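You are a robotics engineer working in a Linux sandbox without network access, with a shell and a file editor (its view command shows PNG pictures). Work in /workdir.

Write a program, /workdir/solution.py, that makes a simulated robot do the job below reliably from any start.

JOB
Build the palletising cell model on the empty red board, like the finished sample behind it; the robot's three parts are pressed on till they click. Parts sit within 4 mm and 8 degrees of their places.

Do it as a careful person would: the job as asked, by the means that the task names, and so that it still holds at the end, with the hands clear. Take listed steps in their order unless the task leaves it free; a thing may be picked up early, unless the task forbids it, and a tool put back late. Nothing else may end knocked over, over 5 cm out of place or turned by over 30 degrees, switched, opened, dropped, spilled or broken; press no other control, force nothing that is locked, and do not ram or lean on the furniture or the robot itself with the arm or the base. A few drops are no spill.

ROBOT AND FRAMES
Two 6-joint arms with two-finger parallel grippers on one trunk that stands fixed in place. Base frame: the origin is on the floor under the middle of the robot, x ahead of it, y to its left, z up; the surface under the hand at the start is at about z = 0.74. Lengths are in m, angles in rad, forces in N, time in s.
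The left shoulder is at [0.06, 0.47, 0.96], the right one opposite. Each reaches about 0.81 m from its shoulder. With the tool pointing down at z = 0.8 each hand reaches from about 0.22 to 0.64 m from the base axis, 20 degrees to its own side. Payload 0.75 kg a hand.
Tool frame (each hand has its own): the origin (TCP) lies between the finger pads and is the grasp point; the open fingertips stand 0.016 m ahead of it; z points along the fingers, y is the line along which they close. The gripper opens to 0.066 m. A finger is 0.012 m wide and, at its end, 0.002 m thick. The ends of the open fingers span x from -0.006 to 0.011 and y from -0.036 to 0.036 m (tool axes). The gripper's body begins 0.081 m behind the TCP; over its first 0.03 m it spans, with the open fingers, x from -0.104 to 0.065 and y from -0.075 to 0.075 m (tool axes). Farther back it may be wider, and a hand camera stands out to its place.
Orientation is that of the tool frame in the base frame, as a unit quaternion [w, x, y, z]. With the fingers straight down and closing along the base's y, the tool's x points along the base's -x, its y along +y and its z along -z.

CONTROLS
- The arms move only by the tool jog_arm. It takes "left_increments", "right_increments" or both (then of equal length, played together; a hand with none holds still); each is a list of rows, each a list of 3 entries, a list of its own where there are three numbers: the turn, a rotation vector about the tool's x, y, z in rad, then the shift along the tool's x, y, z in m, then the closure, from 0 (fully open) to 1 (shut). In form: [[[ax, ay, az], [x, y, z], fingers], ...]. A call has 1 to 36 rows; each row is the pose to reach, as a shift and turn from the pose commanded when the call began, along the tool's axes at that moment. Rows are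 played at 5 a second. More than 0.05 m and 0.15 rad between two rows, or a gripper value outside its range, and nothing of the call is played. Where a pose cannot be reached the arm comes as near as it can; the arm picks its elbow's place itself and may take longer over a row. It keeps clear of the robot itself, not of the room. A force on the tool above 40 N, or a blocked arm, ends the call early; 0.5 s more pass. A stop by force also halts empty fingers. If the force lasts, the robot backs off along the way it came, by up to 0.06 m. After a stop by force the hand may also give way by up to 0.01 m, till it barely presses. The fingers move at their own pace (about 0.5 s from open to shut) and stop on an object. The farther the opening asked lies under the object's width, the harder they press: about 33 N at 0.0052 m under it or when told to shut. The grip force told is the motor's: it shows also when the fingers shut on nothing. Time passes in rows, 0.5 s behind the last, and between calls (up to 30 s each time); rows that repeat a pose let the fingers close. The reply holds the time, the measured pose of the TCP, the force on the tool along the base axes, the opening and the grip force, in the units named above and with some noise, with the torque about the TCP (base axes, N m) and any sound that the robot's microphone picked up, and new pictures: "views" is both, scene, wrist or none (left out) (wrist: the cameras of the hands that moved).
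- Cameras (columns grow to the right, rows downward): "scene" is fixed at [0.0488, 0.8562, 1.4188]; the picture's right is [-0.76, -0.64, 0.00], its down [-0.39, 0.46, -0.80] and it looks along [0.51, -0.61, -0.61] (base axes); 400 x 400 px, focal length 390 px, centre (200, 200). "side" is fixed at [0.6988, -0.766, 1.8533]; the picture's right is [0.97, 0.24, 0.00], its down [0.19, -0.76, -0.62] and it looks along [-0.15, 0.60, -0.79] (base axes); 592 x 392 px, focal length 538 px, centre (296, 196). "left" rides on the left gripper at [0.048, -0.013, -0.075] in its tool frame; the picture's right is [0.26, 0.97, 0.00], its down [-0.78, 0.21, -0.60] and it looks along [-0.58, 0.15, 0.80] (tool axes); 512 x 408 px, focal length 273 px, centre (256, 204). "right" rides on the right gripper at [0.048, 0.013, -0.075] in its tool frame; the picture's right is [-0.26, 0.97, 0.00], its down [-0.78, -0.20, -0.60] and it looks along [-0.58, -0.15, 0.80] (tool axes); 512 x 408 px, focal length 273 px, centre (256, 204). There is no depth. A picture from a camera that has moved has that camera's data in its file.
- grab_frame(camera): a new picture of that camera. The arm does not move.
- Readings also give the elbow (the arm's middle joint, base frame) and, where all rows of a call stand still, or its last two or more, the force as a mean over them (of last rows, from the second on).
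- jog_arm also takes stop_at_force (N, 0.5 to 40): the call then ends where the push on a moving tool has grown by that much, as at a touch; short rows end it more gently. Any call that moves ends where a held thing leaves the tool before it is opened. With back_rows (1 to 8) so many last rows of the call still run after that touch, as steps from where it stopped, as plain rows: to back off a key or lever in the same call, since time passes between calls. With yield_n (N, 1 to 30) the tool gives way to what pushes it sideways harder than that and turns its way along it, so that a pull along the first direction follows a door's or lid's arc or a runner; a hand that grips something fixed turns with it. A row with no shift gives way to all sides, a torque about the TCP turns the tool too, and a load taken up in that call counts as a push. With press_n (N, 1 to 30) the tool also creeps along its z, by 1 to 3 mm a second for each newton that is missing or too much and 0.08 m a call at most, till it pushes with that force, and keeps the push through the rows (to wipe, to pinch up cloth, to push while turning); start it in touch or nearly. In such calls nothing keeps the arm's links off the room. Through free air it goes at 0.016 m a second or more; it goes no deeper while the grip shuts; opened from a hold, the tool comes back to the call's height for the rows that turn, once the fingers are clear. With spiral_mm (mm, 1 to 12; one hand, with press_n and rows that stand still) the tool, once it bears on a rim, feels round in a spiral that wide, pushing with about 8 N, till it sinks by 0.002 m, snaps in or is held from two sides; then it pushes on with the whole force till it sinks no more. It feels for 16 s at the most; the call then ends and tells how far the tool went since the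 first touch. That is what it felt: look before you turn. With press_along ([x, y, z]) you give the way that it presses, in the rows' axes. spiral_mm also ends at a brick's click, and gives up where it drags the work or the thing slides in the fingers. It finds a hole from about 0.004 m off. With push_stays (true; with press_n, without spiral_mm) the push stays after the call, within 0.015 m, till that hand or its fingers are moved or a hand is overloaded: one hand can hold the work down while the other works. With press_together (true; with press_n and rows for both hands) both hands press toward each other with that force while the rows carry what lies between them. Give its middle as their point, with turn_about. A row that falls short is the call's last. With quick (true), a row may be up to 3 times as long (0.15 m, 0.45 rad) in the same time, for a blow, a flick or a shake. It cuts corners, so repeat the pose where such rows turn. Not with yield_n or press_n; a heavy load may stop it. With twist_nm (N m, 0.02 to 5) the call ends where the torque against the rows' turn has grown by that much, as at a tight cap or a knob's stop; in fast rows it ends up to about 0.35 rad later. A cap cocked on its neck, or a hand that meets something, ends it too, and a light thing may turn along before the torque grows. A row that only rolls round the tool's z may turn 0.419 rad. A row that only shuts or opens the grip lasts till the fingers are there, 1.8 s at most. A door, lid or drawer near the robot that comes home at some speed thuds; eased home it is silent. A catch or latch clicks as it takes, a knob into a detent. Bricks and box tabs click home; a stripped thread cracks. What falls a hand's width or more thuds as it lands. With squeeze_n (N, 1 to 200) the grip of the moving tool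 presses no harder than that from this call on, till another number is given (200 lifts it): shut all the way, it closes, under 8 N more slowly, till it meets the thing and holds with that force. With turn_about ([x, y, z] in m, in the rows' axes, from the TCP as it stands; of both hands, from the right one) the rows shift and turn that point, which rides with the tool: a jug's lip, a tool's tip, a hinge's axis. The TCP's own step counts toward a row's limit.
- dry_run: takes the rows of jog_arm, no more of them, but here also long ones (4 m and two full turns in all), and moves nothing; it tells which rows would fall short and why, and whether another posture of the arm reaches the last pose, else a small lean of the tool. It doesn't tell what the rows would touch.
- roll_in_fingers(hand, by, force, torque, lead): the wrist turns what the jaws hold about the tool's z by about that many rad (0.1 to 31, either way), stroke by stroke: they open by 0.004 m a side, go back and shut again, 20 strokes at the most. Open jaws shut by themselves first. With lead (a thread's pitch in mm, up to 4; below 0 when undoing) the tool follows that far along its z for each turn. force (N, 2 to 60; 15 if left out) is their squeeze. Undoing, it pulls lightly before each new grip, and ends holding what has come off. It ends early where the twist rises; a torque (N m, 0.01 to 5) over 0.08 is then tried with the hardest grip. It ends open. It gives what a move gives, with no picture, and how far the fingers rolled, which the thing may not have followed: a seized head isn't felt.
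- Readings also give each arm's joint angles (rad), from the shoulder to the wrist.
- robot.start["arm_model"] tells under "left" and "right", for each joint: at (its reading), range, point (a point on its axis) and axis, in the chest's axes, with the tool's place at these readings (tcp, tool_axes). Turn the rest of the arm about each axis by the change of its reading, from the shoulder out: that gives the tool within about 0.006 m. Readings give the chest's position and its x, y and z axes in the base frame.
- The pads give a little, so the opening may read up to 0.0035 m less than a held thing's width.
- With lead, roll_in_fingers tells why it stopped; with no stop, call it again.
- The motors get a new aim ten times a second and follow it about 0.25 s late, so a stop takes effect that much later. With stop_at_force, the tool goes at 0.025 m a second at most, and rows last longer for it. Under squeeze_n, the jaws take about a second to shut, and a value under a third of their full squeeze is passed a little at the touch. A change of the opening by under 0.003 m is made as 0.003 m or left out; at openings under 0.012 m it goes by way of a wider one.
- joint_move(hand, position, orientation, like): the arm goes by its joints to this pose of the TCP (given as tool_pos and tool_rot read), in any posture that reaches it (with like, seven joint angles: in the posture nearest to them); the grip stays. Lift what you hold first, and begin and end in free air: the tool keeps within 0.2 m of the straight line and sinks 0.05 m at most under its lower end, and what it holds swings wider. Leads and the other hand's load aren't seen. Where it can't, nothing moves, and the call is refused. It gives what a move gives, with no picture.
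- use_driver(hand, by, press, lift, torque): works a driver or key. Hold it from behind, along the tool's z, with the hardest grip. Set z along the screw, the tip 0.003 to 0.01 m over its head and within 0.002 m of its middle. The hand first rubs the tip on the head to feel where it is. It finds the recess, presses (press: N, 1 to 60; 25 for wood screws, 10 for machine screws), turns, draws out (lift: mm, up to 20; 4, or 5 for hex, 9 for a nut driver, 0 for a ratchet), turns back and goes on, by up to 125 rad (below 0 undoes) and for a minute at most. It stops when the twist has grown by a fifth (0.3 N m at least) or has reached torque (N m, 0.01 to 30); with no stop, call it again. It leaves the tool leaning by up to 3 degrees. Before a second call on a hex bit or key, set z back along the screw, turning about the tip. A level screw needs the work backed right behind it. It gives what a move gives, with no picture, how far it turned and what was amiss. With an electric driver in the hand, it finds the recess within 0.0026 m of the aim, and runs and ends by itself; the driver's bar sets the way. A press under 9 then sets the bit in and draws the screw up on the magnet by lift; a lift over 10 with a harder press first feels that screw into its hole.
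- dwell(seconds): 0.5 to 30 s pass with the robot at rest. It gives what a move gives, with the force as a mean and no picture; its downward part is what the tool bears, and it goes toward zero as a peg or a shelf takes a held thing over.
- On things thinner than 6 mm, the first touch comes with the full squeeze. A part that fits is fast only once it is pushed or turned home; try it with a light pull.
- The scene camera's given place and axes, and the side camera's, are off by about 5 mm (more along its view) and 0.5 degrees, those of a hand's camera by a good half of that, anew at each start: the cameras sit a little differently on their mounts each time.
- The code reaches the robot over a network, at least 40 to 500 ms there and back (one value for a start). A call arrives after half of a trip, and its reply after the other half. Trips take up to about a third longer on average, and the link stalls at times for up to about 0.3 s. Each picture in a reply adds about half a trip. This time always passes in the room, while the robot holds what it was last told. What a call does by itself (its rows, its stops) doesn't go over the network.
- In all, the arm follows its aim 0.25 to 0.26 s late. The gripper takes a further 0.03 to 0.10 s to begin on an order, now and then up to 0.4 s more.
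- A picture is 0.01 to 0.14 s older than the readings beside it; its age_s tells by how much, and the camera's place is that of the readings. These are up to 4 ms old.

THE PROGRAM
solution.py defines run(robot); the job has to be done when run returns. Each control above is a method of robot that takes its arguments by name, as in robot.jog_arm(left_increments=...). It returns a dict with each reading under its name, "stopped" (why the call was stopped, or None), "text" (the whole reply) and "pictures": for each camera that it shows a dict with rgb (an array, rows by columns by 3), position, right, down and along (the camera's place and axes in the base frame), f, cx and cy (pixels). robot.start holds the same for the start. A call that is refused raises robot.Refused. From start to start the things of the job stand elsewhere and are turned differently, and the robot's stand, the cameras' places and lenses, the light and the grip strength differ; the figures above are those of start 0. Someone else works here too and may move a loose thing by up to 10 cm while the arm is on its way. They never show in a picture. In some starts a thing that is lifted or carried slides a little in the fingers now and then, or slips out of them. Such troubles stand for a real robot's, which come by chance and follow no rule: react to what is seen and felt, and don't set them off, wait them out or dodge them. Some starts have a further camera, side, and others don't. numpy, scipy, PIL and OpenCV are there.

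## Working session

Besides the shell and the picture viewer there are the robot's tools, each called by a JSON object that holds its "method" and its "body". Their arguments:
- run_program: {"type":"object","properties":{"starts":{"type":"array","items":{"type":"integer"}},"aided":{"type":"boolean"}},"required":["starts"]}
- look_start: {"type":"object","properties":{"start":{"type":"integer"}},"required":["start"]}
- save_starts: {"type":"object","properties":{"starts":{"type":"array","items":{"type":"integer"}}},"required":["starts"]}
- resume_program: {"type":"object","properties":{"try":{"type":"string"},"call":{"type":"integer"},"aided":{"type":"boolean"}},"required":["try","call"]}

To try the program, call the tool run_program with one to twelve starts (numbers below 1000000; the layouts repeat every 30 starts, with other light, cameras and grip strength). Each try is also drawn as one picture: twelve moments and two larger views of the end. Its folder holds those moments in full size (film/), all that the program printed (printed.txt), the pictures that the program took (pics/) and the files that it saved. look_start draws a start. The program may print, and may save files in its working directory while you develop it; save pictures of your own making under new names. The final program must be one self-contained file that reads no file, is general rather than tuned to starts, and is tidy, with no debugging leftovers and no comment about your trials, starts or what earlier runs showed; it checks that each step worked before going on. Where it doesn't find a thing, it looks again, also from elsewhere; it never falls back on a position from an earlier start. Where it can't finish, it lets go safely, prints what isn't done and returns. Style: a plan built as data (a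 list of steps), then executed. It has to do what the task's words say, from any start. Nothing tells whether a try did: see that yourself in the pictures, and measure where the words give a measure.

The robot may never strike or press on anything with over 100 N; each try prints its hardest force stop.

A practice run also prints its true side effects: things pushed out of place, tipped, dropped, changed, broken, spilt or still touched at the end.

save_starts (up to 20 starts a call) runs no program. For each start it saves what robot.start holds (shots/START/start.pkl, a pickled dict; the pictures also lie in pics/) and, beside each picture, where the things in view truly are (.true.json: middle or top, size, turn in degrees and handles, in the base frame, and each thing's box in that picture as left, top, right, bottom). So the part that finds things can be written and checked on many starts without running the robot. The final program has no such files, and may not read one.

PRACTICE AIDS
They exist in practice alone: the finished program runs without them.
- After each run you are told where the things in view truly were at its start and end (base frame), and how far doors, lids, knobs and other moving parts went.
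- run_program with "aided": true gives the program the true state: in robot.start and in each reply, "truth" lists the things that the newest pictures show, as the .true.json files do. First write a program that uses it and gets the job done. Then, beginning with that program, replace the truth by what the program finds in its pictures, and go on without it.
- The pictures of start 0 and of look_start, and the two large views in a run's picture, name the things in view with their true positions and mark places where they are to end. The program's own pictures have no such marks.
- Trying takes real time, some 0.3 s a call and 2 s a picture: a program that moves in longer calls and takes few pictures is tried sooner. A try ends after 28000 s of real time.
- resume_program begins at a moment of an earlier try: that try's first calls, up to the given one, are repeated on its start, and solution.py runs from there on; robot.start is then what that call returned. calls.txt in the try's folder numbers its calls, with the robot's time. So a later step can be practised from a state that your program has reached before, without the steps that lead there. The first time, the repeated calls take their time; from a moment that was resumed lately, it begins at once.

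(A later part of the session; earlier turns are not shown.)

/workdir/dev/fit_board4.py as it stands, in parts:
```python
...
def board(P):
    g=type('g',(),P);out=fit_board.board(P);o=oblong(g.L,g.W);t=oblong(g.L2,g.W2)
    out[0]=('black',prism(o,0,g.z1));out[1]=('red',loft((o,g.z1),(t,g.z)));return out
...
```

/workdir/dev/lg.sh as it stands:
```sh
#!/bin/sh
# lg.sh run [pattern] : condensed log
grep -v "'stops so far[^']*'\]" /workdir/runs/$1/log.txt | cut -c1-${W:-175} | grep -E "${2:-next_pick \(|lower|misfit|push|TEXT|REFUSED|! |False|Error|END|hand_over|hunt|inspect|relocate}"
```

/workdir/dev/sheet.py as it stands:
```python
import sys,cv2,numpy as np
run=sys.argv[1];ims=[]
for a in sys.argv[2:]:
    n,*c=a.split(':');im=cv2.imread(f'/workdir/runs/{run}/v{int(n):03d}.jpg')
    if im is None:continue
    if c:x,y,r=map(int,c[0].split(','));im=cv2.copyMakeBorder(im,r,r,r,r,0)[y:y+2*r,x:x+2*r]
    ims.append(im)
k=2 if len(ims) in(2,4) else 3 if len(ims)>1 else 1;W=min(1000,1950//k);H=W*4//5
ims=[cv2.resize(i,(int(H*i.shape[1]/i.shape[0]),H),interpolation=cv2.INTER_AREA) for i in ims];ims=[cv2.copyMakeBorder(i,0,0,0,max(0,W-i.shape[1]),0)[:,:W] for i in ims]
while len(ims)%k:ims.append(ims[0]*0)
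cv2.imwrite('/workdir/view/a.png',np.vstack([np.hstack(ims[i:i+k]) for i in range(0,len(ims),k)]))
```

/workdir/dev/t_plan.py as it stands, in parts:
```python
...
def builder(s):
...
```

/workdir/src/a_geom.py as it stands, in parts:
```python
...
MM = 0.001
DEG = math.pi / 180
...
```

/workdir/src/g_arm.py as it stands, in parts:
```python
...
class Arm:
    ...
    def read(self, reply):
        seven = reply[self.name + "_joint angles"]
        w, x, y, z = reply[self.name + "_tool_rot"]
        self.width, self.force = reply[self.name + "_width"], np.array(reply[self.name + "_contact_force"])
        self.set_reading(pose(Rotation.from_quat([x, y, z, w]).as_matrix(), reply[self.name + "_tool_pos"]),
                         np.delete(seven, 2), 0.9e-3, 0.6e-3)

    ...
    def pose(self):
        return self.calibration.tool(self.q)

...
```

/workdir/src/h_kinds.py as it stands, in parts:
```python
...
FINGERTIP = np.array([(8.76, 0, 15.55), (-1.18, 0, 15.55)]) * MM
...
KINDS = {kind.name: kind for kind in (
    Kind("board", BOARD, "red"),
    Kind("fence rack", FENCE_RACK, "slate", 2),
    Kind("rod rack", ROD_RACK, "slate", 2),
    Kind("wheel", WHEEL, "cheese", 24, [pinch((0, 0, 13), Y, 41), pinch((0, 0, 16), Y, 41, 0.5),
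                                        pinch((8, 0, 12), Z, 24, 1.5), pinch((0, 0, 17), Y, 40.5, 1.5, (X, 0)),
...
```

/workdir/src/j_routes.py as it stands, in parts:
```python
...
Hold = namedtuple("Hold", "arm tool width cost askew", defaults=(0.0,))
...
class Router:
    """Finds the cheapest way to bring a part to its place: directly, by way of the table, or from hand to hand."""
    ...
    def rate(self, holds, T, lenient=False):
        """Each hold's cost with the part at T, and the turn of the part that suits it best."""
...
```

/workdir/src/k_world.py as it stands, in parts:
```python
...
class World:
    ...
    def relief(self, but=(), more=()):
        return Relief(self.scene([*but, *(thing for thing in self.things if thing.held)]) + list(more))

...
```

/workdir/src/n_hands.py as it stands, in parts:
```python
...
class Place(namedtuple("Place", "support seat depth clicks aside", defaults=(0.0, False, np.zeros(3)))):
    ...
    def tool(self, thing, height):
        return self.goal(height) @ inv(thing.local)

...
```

```bash
cd /workdir; cat dev/core.py | head -30; cat dev/t_plan.py; cat src/j_routes.py; grep -n "WHEEL" -A3 src/d_models.py | head; grep -n "HAND_BODY" -A6 src/d_models.py | head -20
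```

```text
import glob,pickle,sys,time
for f in sorted(glob.glob('/workdir/src/[a-y]_*.py')):
    exec(compile(open(f).read(),f,'exec'),globals())
np.set_printoptions(precision=2,suppress=True,linewidth=220)
def pics(run):
    L=pickle.load(open(f'/workdir/runs/{run}/log.pkl','rb'));out=[]
    for n,k,r in L:
        if n=='grab_frame':
            h=k['camera'];p=Picture(r['pictures'][h]);p.h=h;p.tag=r.get('tag');p.state=r.get('state');p.read=p.camera.copy();p.truth=r.get('truth');p.cmd=r.get('cmd');out.append(p)
    return out
def draw(p,items,others=(),scale=2,crop=None,gamma=0.7,step=2.0):
    im=(255*(p.rgb[...,::-1]/255.)**gamma).astype(np.uint8)
    im=cv2.resize(im,None,fx=scale,fy=scale,interpolation=cv2.INTER_CUBIC);allpx=[]
    for k,(sh,T) in enumerate(items):
        L=outline(p,sh,T,[x for j,x in enumerate(items) if j!=k]+list(others),step)
        if not len(L.points):continue
        px=(p.project(apply(T,L.points))[0]+.5)*scale-.5;allpx.append(px)
        for q,w in zip(px,L.weight):cv2.circle(im,(int(round(q[0]*8)),int(round(q[1]*8))),7,(0,255,0) if w>.5 else (255,255,0),-1,cv2.LINE_AA,3)
    if crop and allpx:
        a=np.vstack(allpx);c=((a.min(0)+a.max(0))/2).astype(int);r=crop*scale//2
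        im=cv2.copyMakeBorder(im,r,r,r,r,0)[c[1]:c[1]+2*r,c[0]:c[0]+2*r].copy()
    return im
sys.path.insert(0,'/workdir/dev')
from mont import mont
class Up(pickle.Unpickler):
    def persistent_load(s,p):return globals()[p[1]] if p[0]=='g' else KINDS[p[1]] if p[0]=='k' else None
def state(run,n=None):
    f=sorted(glob.glob(f'/workdir/runs/{run}/s[0-9]*.pkl'));f=f[-1] if n is None else f[0] if n==0 else f'/workdir/runs/{run}/s{n:04d}.pkl'
    return Up(open(f,'rb')).load()
exec(open('/workdir/dev/core.py').read())
def builder(s):
    L,cal=pickle.load(open(f'/workdir/dev/lay_{s}.pkl','rb'))
    class Fake:start=pickle.load(open('/workdir/shots/0/start.pkl','rb'))
    b=Builder(Fake);w=b.world;L=list(L)
    for a,c in zip(w.arms,cal):a.calibration.state=c.copy()
    for t in w.things:
        i=next((i for i,(n,T) in enumerate(L) if n==t.kind.name),None)
        if i is not None:t.put(L.pop(i)[1],ON_THE_LEVEL);t.lost=False
    return b
def desc(T,h):
    t=T@h.tool;return f"{h.arm.name[0]}{math.degrees(math.acos(min(1,-t[2,2]))):.0f}{'v' if t[2,0]<-.1 else ''}"
def short(n):return ''.join(x[:2] for x in n.split())
if __name__=='__main__':
  for s in map(int,sys.argv[1:]):
    b=builder(s);w=b.world;t0=time.time();plan=b.ordered(PLAN);t1=time.time();out=[]
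    while (c:=b.next_pick(plan)):
        st,t,r=c;how='P' if isinstance(r.then,Pass) else '' if r.then.final else 'T'
        out.append(f'{short(st.name)}'+(f':{how}{r.cost:.1f}' if how or r.cost>3 else ''));t.put(b.seat(st),IN_SOCKET,w.board);b.placed[st.name]=t
    for st in plan:
        if st.name not in b.placed:
            ro=b.router(st);out.append(f'!!{st.name}(picks {[len(b.router(st,[t]).picks(t.pose,True)) for t in b.stock(st) if t.known]} fin {len(ro.finishes(ro.all_holds))})')
    print(s,' '.join(out),f'{t1-t0:.0f}+{time.time()-t1:.0f}s',flush=True)


# ---------------------------------------------------------------- routes: which hand takes a part, how, and by way of what

Hold = namedtuple("Hold", "arm tool width cost askew", defaults=(0.0,))
Route = namedtuple("Route", "cost hold then", defaults=(None,))
Put = namedtuple("Put", "pose final")
Pass = namedtuple("Pass", "giver_pose taker")
NO_ROUTE = Route(np.inf, None)
TRANSFER_COST = 2.0


@functools.lru_cache(maxsize=None)
def meeting_poses(side):
    """Poses of a hand that holds a part out to the other one."""
    return np.array([pose(rot_z((90 * side + turn) * DEG) @ rot_y((90 + dip) * DEG) @ rot_z(roll * DEG), (x, y, z))
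                     for x in (0.36, 0.44) for y in (-0.08, 0, 0.08) for z in (0.9, 0.98, 1.06)
                     for turn in range(-75, 31, 15) for turn in [turn * side] for dip in range(-15, 76, 15)
                     for roll in range(0, 360, 30)])


class Router:
    """Finds the cheapest way to bring a part to its place: directly, by way of the table, or from hand to hand."""

    def __init__(self, arms, kind, relief, goal, clicks):
        self.arms, self.kind, self.relief, self.goal, self.clicks = arms, kind, relief, goal, clicks
        self.all_holds = [Hold(arm, *grasp) for arm in arms for grasp in kind.grasps]
        self.meetings = {}

    def rate(self, holds, T, lenient=False):
        """Each hold's cost with the part at T, and the turn of the part that suits it best."""
        costs, spins = np.full((len(holds), len(self.kind.spins)), np.inf), self.kind.spins
        for arm in self.arms:
            i = [k for k, hold in enumerate(holds) if hold.arm is arm]
            if i:
                tools = T @ spins @ np.array([holds[k].tool for k in i])[:, None]
                widths = np.repeat([holds[k].width for k in i], len(spins))
                costs[i] = hold_costs(arm, tools.reshape(-1, 4, 4), widths, self.relief, lenient).reshape(len(i), -1)
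        return costs.min(1), spins[costs.argmin(1)]

    def picks(self, T, lenient=False):
        """The ways to pick the part up at T, best first."""
        holds = self.all_holds
        costs, spins = self.rate(holds, T, lenient)
        if lenient and not self.kind.round and costs.min() == np.inf:
            holds = self.askew(T)
            costs, spins = self.rate(holds, T, lenient)
        return sorted([h._replace(tool=spin @ h.tool, cost=h.cost + cost)
                       for h, cost, spin in zip(holds, costs, spins) if cost < np.inf], key=lambda h: h.cost)

    def askew(self, T):
        """Holds with the hand turned off the part's line, about the vertical; the fingers turn the part as they shut."""
        holds = []
        for hold, angle in itertools.product(self.all_holds, np.array([10, -10, 20, -20, 30, -30]) * DEG):
            tool = inv(T) @ turned_about(T @ hold.tool, apply(T @ hold.tool, PAD), angle * Z)
            if (T @ tool)[2, 2] < -0.15 and posture_costs(hold.arm, T @ tool, True)[0] < np.inf:
                width = self.kind.span(tool, FULL_OPENING)
                if width < FULL_OPENING - 0.008:
                    holds.append(Hold(hold.arm, tool, width, hold.cost + 1 + 4 * abs(angle), angle))
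        return holds

    def finishes(self, holds, lenient=False):
        """Routes by which these holds put the part straight in its place."""
        costs, spins = self.rate(holds, shifted(self.goal, 0.002 * Z), lenient)
        if self.clicks:
            off_axis = np.array([norm(apply(hold.tool, PAD)[:2]) for hold in holds])
            costs = np.where(off_axis < 0.012, 1.5 * costs + 80 * off_axis, np.inf)
        return sorted([Route(h.cost + cost, h, Put(self.goal @ spin, True))
                       for h, cost, spin in zip(holds, costs, spins) if cost < np.inf], key=lambda route: route.cost)

    def spots(self, rests):
        """Free and level places between the arms at which the part can be left in one of these rests."""
        places = [(x, y, TABLE_Z) for x in np.arange(0.33, 0.6, 0.015) for y in np.arange(-0.21, 0.22, 0.015)]
        places = np.array(sorted(places, key=lambda p: math.hypot(p[0] - 0.06, abs(p[1]) + 0.47)))
        found = []
        for rest, yaw in itertools.product(rests, range(0, 1 if self.kind.round else 360 // len(self.kind.spins), 30)):
            T = at(yaw=yaw) @ rest
            T = shifted(T, -apply(T, self.kind.shape.middle) * [1, 1, 0])
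            points = places[:, None] + thinned(apply(T, self.kind.load) * [1, 1, 0], 0.008)
            highest, lowest = -self.relief.gap(points, 0.009).min(1), -self.relief.gap(points, 0).max(1)
            taken = []
            for place in (places + highest[:, None] * Z)[(highest - lowest < 0.001) & (highest < DECK * MM + 0.002)]:
                if len(taken) < (12 if self.kind.round else 3) and all(norm(place - other) > 0.04 for other in taken):
                    taken.append(place)
            found += [shifted(T, place) for place in taken]
        return found

    def anywhere(self, hold):
        """A place at which this hold can leave the part for now, or None."""
        for rests in (self.kind.steady, self.kind.rests):
            costs = [(*self.rate([hold], T, True), T) for T in self.spots(rests)]
            cost, spin, T = min(costs, key=lambda option: option[0][0], default=([np.inf], None, None))
            if cost[0] < np.inf:
                return Put(T @ spin[0], False)
        return None

    def onward(self):
        """The routes that may follow a transfer."""
        return self.finishes(self.all_holds) or self.finishes(self.all_holds, True)

    def stations(self):
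        """Places on the table from which the part can be taken straight to its place, with the cost of that."""
        onward = varied(self.onward, 16)
        holds, costs = [route.hold for route in onward], [route.cost for route in onward]
        options = [((self.rate(holds, T)[0] + costs).min(), T) for T in (self.spots(self.kind.steady) if onward else ())]
        return sorted([option for option in options if option[0] < np.inf], key=lambda option: option[0])

    def by_table(self, holds, stations, lenient):
        """For each hold its best route by way of one of these places, best first."""
        routes = [NO_ROUTE] * len(holds)
        for later, T in stations:
            costs, spins = self.rate(holds, T, lenient)
            routes = [cheapest([route, Route(hold.cost + cost + TRANSFER_COST + later, hold, Put(T @ spin, False))])
                      for route, hold, cost, spin in zip(routes, holds, costs, spins)]
        return sorted([route for route in routes if route.hold], key=lambda route: route.cost)

    def meeting(self, giver, taker):
        """The giver's best tool pose for a handover, and its cost."""
        if giver.arm not in self.meetings:
            poses = meeting_poses(giver.arm.side)
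            costs = posture_costs(giver.arm, poses)[0] + 3 * (poses[:, 2, 3] - 0.9)
            self.meetings[giver.arm] = poses[costs < 2], costs[costs < 2]
        poses, costs = self.meetings[giver.arm]
        theirs = poses @ (inv(giver.tool) @ taker.tool)
        their_costs, q = posture_costs(taker.arm, theirs)
        costs = costs + their_costs
        carried = np.vstack([finger_points(FULL_OPENING), apply(inv(giver.tool), self.kind.load)])
        for i in np.argsort(costs)[:min(60, np.isfinite(costs).sum())]:
            back, their_back = (T @ pose(p=-0.06 * Z) for T in (poses[i], theirs[i]))
            their_back_cost, back_q = posture_costs(taker.arm, their_back, True)
            mine, others = arm_balls(giver.arm.side, poses[i]), arm_balls(taker.arm.side, theirs[i])
            if (np.isfinite(their_back_cost + posture_costs(giver.arm, back, True)[0]) and np.abs(back_q - q[i]).max() < 1
                    and balls_apart(mine, (others[0][-6:], others[1][-6:])) > 0.03
                    and balls_apart((mine[0][-6:], mine[1][-6:]), others) > 0.03
                    and not self.relief.crowding(giver.arm.side, np.array([poses[i], back]), carried).any()
                    and not self.relief.crowding(taker.arm.side, np.array([theirs[i], their_back]),
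                                                 finger_points(FULL_OPENING)).any()):
                return poses[i], costs[i]
        return None, np.inf

    def by_air(self, holds, onward, lenient, patience=400):
        best = NO_ROUTE
        spins = self.kind.spins[::3 if self.kind.round else 1]
        takers = [(route.hold._replace(tool=spin @ route.hold.tool), route.cost) for route in onward for spin in spins]
        if not takers:
            return best
        a, b = np.array([hold.tool for hold in holds]), np.array([hold.tool for hold, _ in takers])
        facing = a[:, :3, 2] @ b[:, :3, 2].T
        apart = np.linalg.norm(apply_all(a, PAD[None]) - apply_all(b, PAD[None])[:, 0], axis=2)
        other = np.array([hold.arm.side for hold in holds])[:, None] != [hold.arm.side for hold, _ in takers]
        costs = np.add.outer([hold.cost for hold in holds], [cost for _, cost in takers]) + TRANSFER_COST
        costs = np.where(other & (facing < 0.4) & (apart > 0.018), costs + 0.5 * (facing + 1), np.inf)
        order = np.argsort(costs, axis=None)[:min(20000, np.isfinite(costs).sum())]
        for i, j in zip(*np.unravel_index(order, costs.shape)):
            if costs[i, j] + 0.3 > best.cost or patience <= 0:
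                break
            giver, taker = holds[i], takers[j][0]
            bodies = [(apply(hold.tool, HAND_BALLS[:, :3]), HAND_BALLS[:, 3]) for hold in (giver, taker)]
            if balls_apart(*bodies) < 0.012:
                continue
            gap, patience = hands_apart(giver.tool, giver.width, taker.tool, taker.width), patience - 1
            if gap > (0.016 if lenient else 0.022):
                T, cost = self.meeting(giver, taker)
                cost, patience = cost + costs[i, j] + 20 * max(0.04 - gap, 0), patience - 8
                if cost < best.cost:
                    best = Route(cost, giver, Pass(T, taker))
        return best

    def roundabout(self, holds):
        """A route with two transfers: from hand to hand and then by the table, or by the table and then anyhow."""
        best = self.by_air(holds, self.by_table(self.all_holds, self.stations, False), True)
        firsts = [cheapest(self.by_table(varied(holds, 16), [(0, T)], True)) for T in self.spots(self.kind.steady)]
        for first in sorted(firsts, key=lambda route: route.cost)[:24]:
            if first.cost + TRANSFER_COST + 2 < best.cost:
                best = cheapest([best, first._replace(cost=first.cost + self.route(self.picks(first.then.pose)).cost)])
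        return best

    def route(self, holds, lenient=False):
        """The best route that begins with one of these holds."""
        best = cheapest(self.finishes(holds, lenient))
        if not holds or best.cost < holds[0].cost + TRANSFER_COST + 0.5:
            return best
        best = cheapest([best, *self.by_table(varied(holds, 16), self.stations, lenient), self.by_air(holds, self.onward, lenient)])
        return self.roundabout(holds) if lenient and self.onward and not best.hold else best


def cheapest(routes):
    return min([NO_ROUTE, *routes], key=lambda route: route.cost)


def varied(options, count):
    """The best few holds (or routes) for each arm that are not much alike."""
    chosen = []
    for option in options:
        hold = getattr(option, "hold", option)
        rivals = [h for h in (getattr(o, "hold", o) for o in chosen) if h.arm is hold.arm]
        if len(rivals) < count and all(np.abs(h.tool - hold.tool)[:3].max(0) @ [1, 0, 1, 20] > 0.3 for h in rivals):
            chosen.append(option)
    return chosen
21:WHEEL = painted("cheese", [loft(*[(ring(r, 32), z) for r, z in (
22-    (17.5, 0), (19, 3.1), (20.45, 7.2), (20.75, 12.3), (20.45, 17.4), (19, 21.5), (17.5, 24.6))])])
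23-POST = painted("black", [chamfered(ring(4.95, 16), 0, 100, 0.9, 0)])
24-BEACON = painted("white", [chamfered(ring(6.05, 16), 0, 70, 0.9, 0)]) + [
89:HAND_BODY = painted("finger", [box(-28, 28, -76, 76, -122, -69), box(-105, -28, -24, 24, -135, -78),
90-                               box(28, 66, -30, 30, -125, -82), box(-40, 40, -40, 40, -215, -122)])
```

```bash
cd /workdir; export OMP_NUM_THREADS=1 OPENBLAS_NUM_THREADS=1; cat > /tmp/t1.py <<'E'
import sys;sys.argv=sys.argv[:1]
exec(open('/workdir/dev/t_plan.py').read().split("if __name__")[0])
K=KINDS['wheel']
def holds_for(tip):
    out=[]
    for ang in range(10,85,3):
      for sgn in (1,-1):
        z=np.array([math.sin(ang*DEG),0,-math.cos(ang*DEG)]);y=sgn*Y;R=np.array([np.cross(y,z),y,z]).T
        out.append(pose(R,np.array([tip[0],0,tip[1]])*MM-R@FINGERTIP.mean(0)))
    return out
import glob
for f in sorted(glob.glob('/workdir/dev/lay_*.pkl')):
    s=int(f.split('_')[-1][:-4]);b=builder(s);w=b.world
    for t in w.things:
        if t.kind.name!='wheel' or not t.known:continue
        but=[x for x in w.things if x.kind.name in('post','beacon','fence','wheel','cabinet')]
        ro=Router(w.arms,K,w.relief(but),w.board.pose,False)
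        reg=[h for h in ro.all_holds if h.cost<1]
        if ro.rate(reg,t.pose,False)[0].min()<np.inf:continue
        o=[f'{ro.rate(reg,t.pose,True)[0].min():.1f}']
        for tip in ((5,11),(2,14),(0,16),(-3,14),(-3,17),(-5,17),(-6,19),(0,19),(-8,14),(-8,26)):
            H=[Hold(a,T,.041,0) for a in w.arms for T in holds_for(tip)];c=ro.rate(H,t.pose,True)[0]
            o.append(f'{tip}:{c.min():.1f}'+(f'@{math.degrees(math.acos(-H[c.argmin()].tool[2,2])):.0f}' if c.min()<np.inf else ''))
        print(s,t.middle*1000,*o)
E
python /tmp/t1.py
```

```text
30 [778.31 570.19 752.3 ] inf (5, 11):inf (2, 14):2.9@55 (0, 16):2.6@52 (-3, 14):2.4@49 (-3, 17):2.3@49 (-5, 17):2.3@49 (-6, 19):2.1@46 (0, 19):2.4@49 (-8, 14):2.1@46 (-8, 26):2.0@43
```

```bash
cd /workdir; for r in 110 103 97 115 116; do echo "=== $r"; W=160 sh dev/lg.sh 026_start$r "." | grep -vE " board | rack |^\[[0-9]+ [0-9a-z ]+\] +> (next_pick|recover)" | grep -B4 -A2 -E "^\[[^]]*\] ! " | cut -c1-165; done 2>&1 | head -130
```

```text
=== 110
[338 757s c73 w772]  v66 l post True 0.92 n91 [-0.5  0.3  0.2 -0.2  0.1  1.1] 
[338 757s c74 w773] > hand_over post@[551.7 306.  847. ] pass at [360. -80. 900.] to right pad[ 0.  0. 95.] z[-0.3  0.  -0.9] w10 c0.5
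[343 775s c74 w789]  v67 l pallet True 0.92 n108 [ 0.1  0.   0.   0.2  0.1 -0.4] 
[343 775s c74 w790]  v67 l post True 0.80/0.81 n106 [ 0.3 -0.1  0.5  0.  -0.   0. ] 
[343 775s c75 w790] ! hand_over Trouble("that is out of the arm's reach")
[343 775s c75 w790] > hand_over post@[367.7 -82.9 900. ] pass at [440. -80. 900.] to right pad[ 0.  0. 95.] z[-0.3  0.  -0.9] w10 c0.5
[347 796s c75 w810]  v68 l pallet True 0.97 n79 [-0.  -0.   0.   0.  -0.1  0.2] 
=== 103
[496 1206s c97 w1121] < next_pick ('cabinet', 'cabinet@[702.  270.5 783.1]', np.float64(3.6), 'Put')
[496 1206s c97 w1121] > inspect cabinet@[702.  270.5 783.1]
[500 1216s c97 w1127]  way v104 cabinet edge [302.5] col [-276.3]
[500 1216s c97 w1127]  v104 l cabinet True 0.90 n219 [ 0.1 -0.2 -0.  -0.4  0.   0.5] [1027.3]
[500 1216s c97 w1127] ! inspect Trouble('the cabinet does not lie as it seemed to')
[500 1216s c97 w1127] < next_pick ('cabinet', 'cabinet@[701.9 270.5 783.1]', np.float64(3.7), 'Put')
[500 1216s c97 w1127] > pick cabinet@[701.9 270.5 783.1] left pad[ 0.  0. 72.] z[ 0.   0.5 -0.9] w50 c0.9
=== 97
[157 358s c47 w403]  > ease post@[462.1  53.4 808. ]
[160 362s c49 w409]  v40 r post False 0.39/0.47 n34 [0. 0. 0. 0. 0. 0.] 
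[161 362s c50 w411]  v41 l wheel True 0.99 n57 [-0.   0.  -0.6 -0.  -0.1 -0.1] 
[161 362s c50 w411]  v41 l post False 0.39/0.34 n30 [0. 0. 0. 0. 0. 0.] 
[162 367s c50 w412] ! put Trouble('there is nothing between the fingers')
[164 371s c51 w415] < next_pick ('post 1', 'post@[461.4  53.2 807.7]', np.float64(0.6), 'Put')
[164 371s c51 w415] > pick post@[461.4  53.2 807.7] left pad[ 0.  0. 95.] z[-0.   0.2 -1. ] w10 c0.6
--
[176 407s c53 w437]  v43 l post False 0.29/0.33 n26 [0. 0. 0. 0. 0. 0.] 
[176 407s c53 w437]  > relocate post@[461.4  53.2 807.8]
[176 407s c53 w437]   search post True [0.55] post@[452.6  15.9 760. ] 43
[176 407s c53 w437]  < relocate True
[176 407s c53 w437] ! pick Trouble('the post does not lie as it seemed to')
[177 410s c53 w439] < next_pick ('post 1', 'post@[574.1 271.  797.9]', np.float64(0.6), 'Put')
[177 410s c53 w439] > pick post@[574.1 271.  797.9] left pad[ 0.  0. 95.] z[ 0.  0. -1.] w10 c0.5
--
[611 1400s c121 w1387]   search cabinet False [0.3, 0.02]  128
[611 1400s c121 w1387]  < relocate False
[616 1415s c121 w1399]  way v129 cabinet edge [206.1] col [392.1]
[616 1415s c121 w1399]  v129 l cabinet True 0.96 n162 [ 0.1 -0.  -0.1  0.5 -0.3  0.3] [198.9]
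[616 1415s c122 w1399] ! inspect Trouble('the cabinet does not lie as it seemed to')
[616 1415s c122 w1399] < next_pick ('cabinet', 'cabinet@[654.6 185.3 783.2]', np.float64(3.1), 'Put')
[616 1415s c122 w1399] > pick cabinet@[654.6 185.3 783.2] left pad[ 0.  0. 45.] z[-0.3  0.  -0.9] w32 c0.5
--
[633 1454s c124 w1430] > put cabinet@[653.2 187.3 807.9]
[638 1469s c125 w1448]  v133 l forearm True 0.88 n153 [ 0.  -0.   0.1  0.5 -0.2 -0.4] 
[638 1469s c127 w1451]  way v133 cabinet edge [0.] col [0.]
[638 1469s c127 w1451]  v133 l cabinet True 0.39/0.92 n244 [  2.5  -1.2   0.    5.2   9.7 -41.3] [-198.9]
[638 1469s c127 w1451] ! put Trouble('the cabinet does not lie as it seemed to')
[639 1474s c128 w1457] > put cabinet@[331.7  85.7 831.7]
[641 1477s c128 w1461]  v134 l forearm True 0.86 n266 [-0.  -0.1  0.   0.3 -0.2 -0.4] 
--
[914 2133s c180 w1975] > pick forearm@[296.5 -33.1 756.4] right pad[48.   0.  40.2] z[-0. -1.  0.] w15 c1.7
[919 2150s c181 w1984]  v181 r forearm True 0.90 n326 [ 0.  -0.2 -0.   0.1  0.4  0.2] 
[923 2157s c181 w1988]  v182 r forearm True 0.86 n330 [ 0.3 -0.2  0.  -0.2  0.4  1.6] 
[925 2161s c181 w1990]  TEXT jog_arm ["right hand out of reach, approached as far as the arm can: row 5 (row 5: the arm would meet the robot's body; short by 0.
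[926 2164s c181 w1991] ! pick Trouble('the arm did not get there')
[927 2166s c181 w1993] < next_pick ('forearm', 'forearm@[296.5 -33.1 756.4]', np.float64(5.3), 'Pass')
[927 2166s c181 w1993] > pick forearm@[296.5 -33.1 756.4] right pad[70.   0.  40.8] z[-0. -1.  0.] w14 c1.8
[928 2168s c181 w1994]  > move_joints
[932 2174s c183 w1999]  v183 r forearm True 0.94 n388 [ 0.1  0.  -0.1  0.4  0.4 -0.1] 
[935 2181s c183 w2002]  TEXT jog_arm ["right hand out of reach, approached as far as the arm can: row 4 (row 4: the arm would meet the robot's body; short by 0.
[935 2181s c183 w2002] ! pick Trouble('the arm did not get there')
[936 2184s c184 w2003] < next_pick ('forearm', 'forearm@[296.7 -32.7 756.4]', np.float64(5.3), 'Pass')
[936 2184s c184 w2003] > pick forearm@[296.7 -32.7 756.4] right pad[70.   0.  40.8] z[-0. -1.  0.] w14 c2.0
--
[941 2191s c184 w2007]  v184 r forearm True 0.90 n292 [ 0.1 -0.2 -0.  -0.4 -0.3  0.2] 
[944 2196s c184 w2009]  v185 r forearm True 0.90 n255 [ 0.1 -0.4 -0.   0.4 -0.2  0.5] 
[946 2200s c184 w2011]  TEXT jog_arm ["right hand out of reach, approached as far as the arm can: row 1 (row 1: the arm would meet the robot's body; short by 0.
[947 2201s c184 w2012]  TEXT jog_arm ["right hand out of reach, approached as far as the arm can: row 1 (row 1: the arm would meet the robot's body; short by 0.
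[947 2201s c184 w2012] ! pick Trouble('the arm did not get there')
[948 2203s c185 w2014] < next_pick ('forearm', 'forearm@[296.5 -32.9 756.4]', np.float64(5.5), 'Pass')
[948 2203s c185 w2014] > pick forearm@[296.5 -32.9 756.4] right pad[95.   0.  41.5] z[-0. -1.  0.] w13 c2.1
=== 115
[445 1006s c91 w1021] < next_pick ('cabinet', 'cabinet@[640.9 143.7 783.1]', np.float64(4.0), 'Put')
[445 1006s c91 w1021] > inspect cabinet@[640.9 143.7 783.1]
[449 1019s c92 w1029]  way v100 cabinet edge [165.5] col [-219.3]
[449 1019s c92 w1029]  v100 l cabinet True 0.83 n170 [ 0.  -0.1  0.1 -0.4 -0.2  0.3] [392.7]
[449 1019s c92 w1029] ! inspect Trouble('the cabinet does not lie as it seemed to')
[449 1019s c92 w1029] < next_pick ('cabinet', 'cabinet@[641.  143.6 783.1]', np.float64(1.8), 'Put')
[449 1019s c92 w1029] > pick cabinet@[641.  143.6 783.1] left pad[ 0.  0. 72.] z[ 0.   0.5 -0.9] w50 c1.0
=== 116
[276 502s c64 w560]  take width 55.2 pad off [-1.4  0.4  0.5] tilt 0
[279 506s c64 w566]  v62 r pallet True 1.00 n231 [-0.6  0.1 -0.  -0.3  0.1  0.1] 
[279 506s c64 w567] > put pallet@[ 422.2 -236.4  775.9]
[280 509s c64 w570]  TEXT jog_arm ['stopped in row 8 (right hand): the held thing left the tool; the commanded pose is now the measured one']
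[280 509s c64 w570] ! put Trouble('there is nothing between the fingers')
[281 511s c64 w571]  > hunt
[282 513s c64 w572]   > move_joints
--
[526 984s c99 w1019] > inspect cabinet@[599.5 -69.1 782.8]
[528 990s c99 w1023]  > move_joints
[536 1001s c100 w1031]  way v107 cabinet edge [42.2] col [126.7]
[536 1001s c100 w1031]  v107 l cabinet True 0.75 n197 [-0.  -0.2  0.1  0.2 -0.5  0.6] [130.5]
[536 1001s c100 w1031] ! inspect Trouble('the cabinet does not lie as it seemed to')
[536 1001s c100 w1032] < next_pick ('cabinet', 'cabinet@[599.4 -69.3 782.9]', np.float64(3.6), 'Put')
[536 1001s c100 w1032] > pick cabinet@[599.4 -69.3 782.9] right pad[ 0.  0. 72.] z[ 0.5  0.  -0.9] w32 c0.9
[541 1025s c101 w1045]  way v108 cabinet edge [-0.] col [0.]
[541 1025s c101 w1045]  v108 r cabinet True 0.97 n117 [ 0.1  0.1 -0.  -0.3 -0.3 -0.6] [-130.5]
[544 1029s c101 w1049]  way v109 cabinet edge [-0.] col [0.]
[544 1029s c101 w1049]  v109 r cabinet True 0.93 n184 [ 0.1  0.1  0.  -0.2 -0.1 -0.7] [-130.5]
[550 1040s c101 w1055] ! pick Trouble("something is in the fingers' way")
[551 1042s c102 w1056] < next_pick ('cabinet', 'cabinet@[599.2 -69.3 782.8]', np.float64(4.8), 'Put')
[551 1042s c102 w1056] > pick cabinet@[599.2 -69.3 782.8] right pad[ 0.  0. 72.] z[ 0.5  0.  -0.9] w32 c2.1
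--
[598 1136s c107 w1134]  way v115 cabinet edge [-0.] col [0.]
[598 1136s c107 w1134]  v115 l cabinet True 0.94/0.94 n139 [-0.5 -0.1  0.8  1.1  0.6 -0.5] [-130.5]
[604 1145s c108 w1140]  way v116 cabinet edge [0.] col [0.]
[604 1145s c108 w1140]  v116 l cabinet True 0.95 n200 [0.  0.1 0.  0.1 0.1 0.2] [-130.5]
[610 1156s c108 w1146] ! pick Trouble("something is in the fingers' way")
[611 1158s c108 w1147] < next_pick ('cabinet', 'cabinet@[467.4  45.4 799.1]', np.float64(0.5), 'Put')
[611 1158s c108 w1147] > pick cabinet@[467.4  45.4 799.1] left pad[14.  0. 45.] z[ 0.  0. -1.] w32 c0.5
```

```bash
cd /workdir; W=160 sh dev/lg.sh 026_start97 "." | awk -F'[[ ]' '$2>=130 && $2<=162' | cut -c1-150 | grep -v rack; python dev/sheet.py 026_start97 37 38 39 40 41 42
```

```text
[131 284s c40 w332]  way v32 cabinet edge [-9.9] col [-92.1]
[131 284s c40 w332]  v32 l cabinet True 0.96 n94 [-0.  -0.1 -0.   0.1 -0.9  1.4] [-0.3]
[131 284s c40 w332]  v32 l post True 0.93 n64 [ 0.1 -0.1 -0.  -0.2  0.2  0.6] 
[131 284s c40 w332] > put post@[575.  317.4 852.7]
[135 298s c40 w344]  v33 l forearm True 1.00 n30 [ 0.1  0.1 -0.1 -1.3  0.6  0.1] 
[135 298s c41 w344]  v33 l board True 0.86 n869 [ 0.2 -0.  -0.1 -0.2  0.7 -0.2] 
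[135 298s c41 w345]  v33 l post True 0.61/0.65 n64 [-0.   0.1 -0.1  0.1  0.1  0.5] 
[138 305s c41 w351]  v34 l board True 0.79 n537 [-0.1  0.1  0.   0.3  0.2  0.2] 
[138 305s c41 w352]  v34 l forearm True 1.00 n44 [ 0.   0.1  0.  -0.1  0.   0.5] 
[138 305s c42 w352]  v34 l post True 0.39/0.85 n64 [ -7.6  24.2   0.1 -43.3 -14.2   4.6] 
[140 314s c43 w360]  v35 r board True 0.93 n867 [ 0.4 -0.4  0.8  0.5  3.4  2.1] 
[140 314s c44 w361]  v35 r post True 0.10/0.87 n19 [  8.  -24.7  -0.1  43.9  14.5  -2.9] 
[144 324s c44 w369]  v36 r board True 0.88 n911 [-0.3 -0.1  0.3  1.2  1.   1.2] 
[144 324s c44 w369]  v36 r forearm True 0.95 n204 [ 0.1 -0.3 -0.1  0.1 -0.2  0.6] 
[144 324s c44 w369]  v36 r post True 0.89 n91 [-0.1  0.1 -0.2 -0.4 -0.9  0.9] 
[147 334s c45 w380]  v37 r board True 0.92 n694 [ 0.2 -0.   0.2 -0.7  0.7  0.6] 
[147 334s c45 w380]  v37 r post True 0.98 n83 [-0.2 -0.1  0.2  0.4 -0.4  0.8] 
[151 341s c45 w387]  v38 r board True 0.92 n686 [ 0.  -0.   0.1 -0.2  0.1 -0.2] 
[151 341s c46 w387]  v38 r post True 0.86 n48 [ 0.   0.1  0.  -1.3  0.7 -0.5] 
[152 341s c46 w389]  v39 l board True 0.76 n489 [ 0.1  0.1 -0.1 -1.   0.2 -0.8] 
[152 341s c46 w389]  v39 l forearm True 1.00 n42 [ 0.  -0.   0.  -0.   0.   0.1] 
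[152 341s c47 w390]  v39 l post True 0.41/0.90 n61 [ -9.4  28.9  -0.2 -50.6 -16.5   4.5] 
[157 358s c47 w403]  lower post sunk 11.9/14 doubt 4.29 from [ 0.1  0.2 17.9] to [ 1.5 -0.8  2.1] turn [-0.1  0.1  0.1] tilt 30
[157 358s c47 w403]  > ease post@[462.1  53.4 808. ]
[160 362s c49 w408]  v40 r board True 0.93/0.93 n666 [ 0.  -0.   0.1  0.2  0.   0.1] 
[160 362s c49 w409]  v40 r post False 0.39/0.47 n34 [0. 0. 0. 0. 0. 0.] 
[161 362s c50 w411]  v41 l board True 0.94 n702 [0.1 0.1 0.1 0.5 0.4 0.1] 
[161 362s c50 w411]  v41 l wheel True 0.99 n57 [-0.   0.  -0.6 -0.  -0.1 -0.1] 
[161 362s c50 w411]  v41 l post False 0.39/0.34 n30 [0. 0. 0. 0. 0. 0.] 
[162 367s c50 w412] ! put Trouble('there is nothing between the fingers')
[162 367s c50 w412] > recover
```

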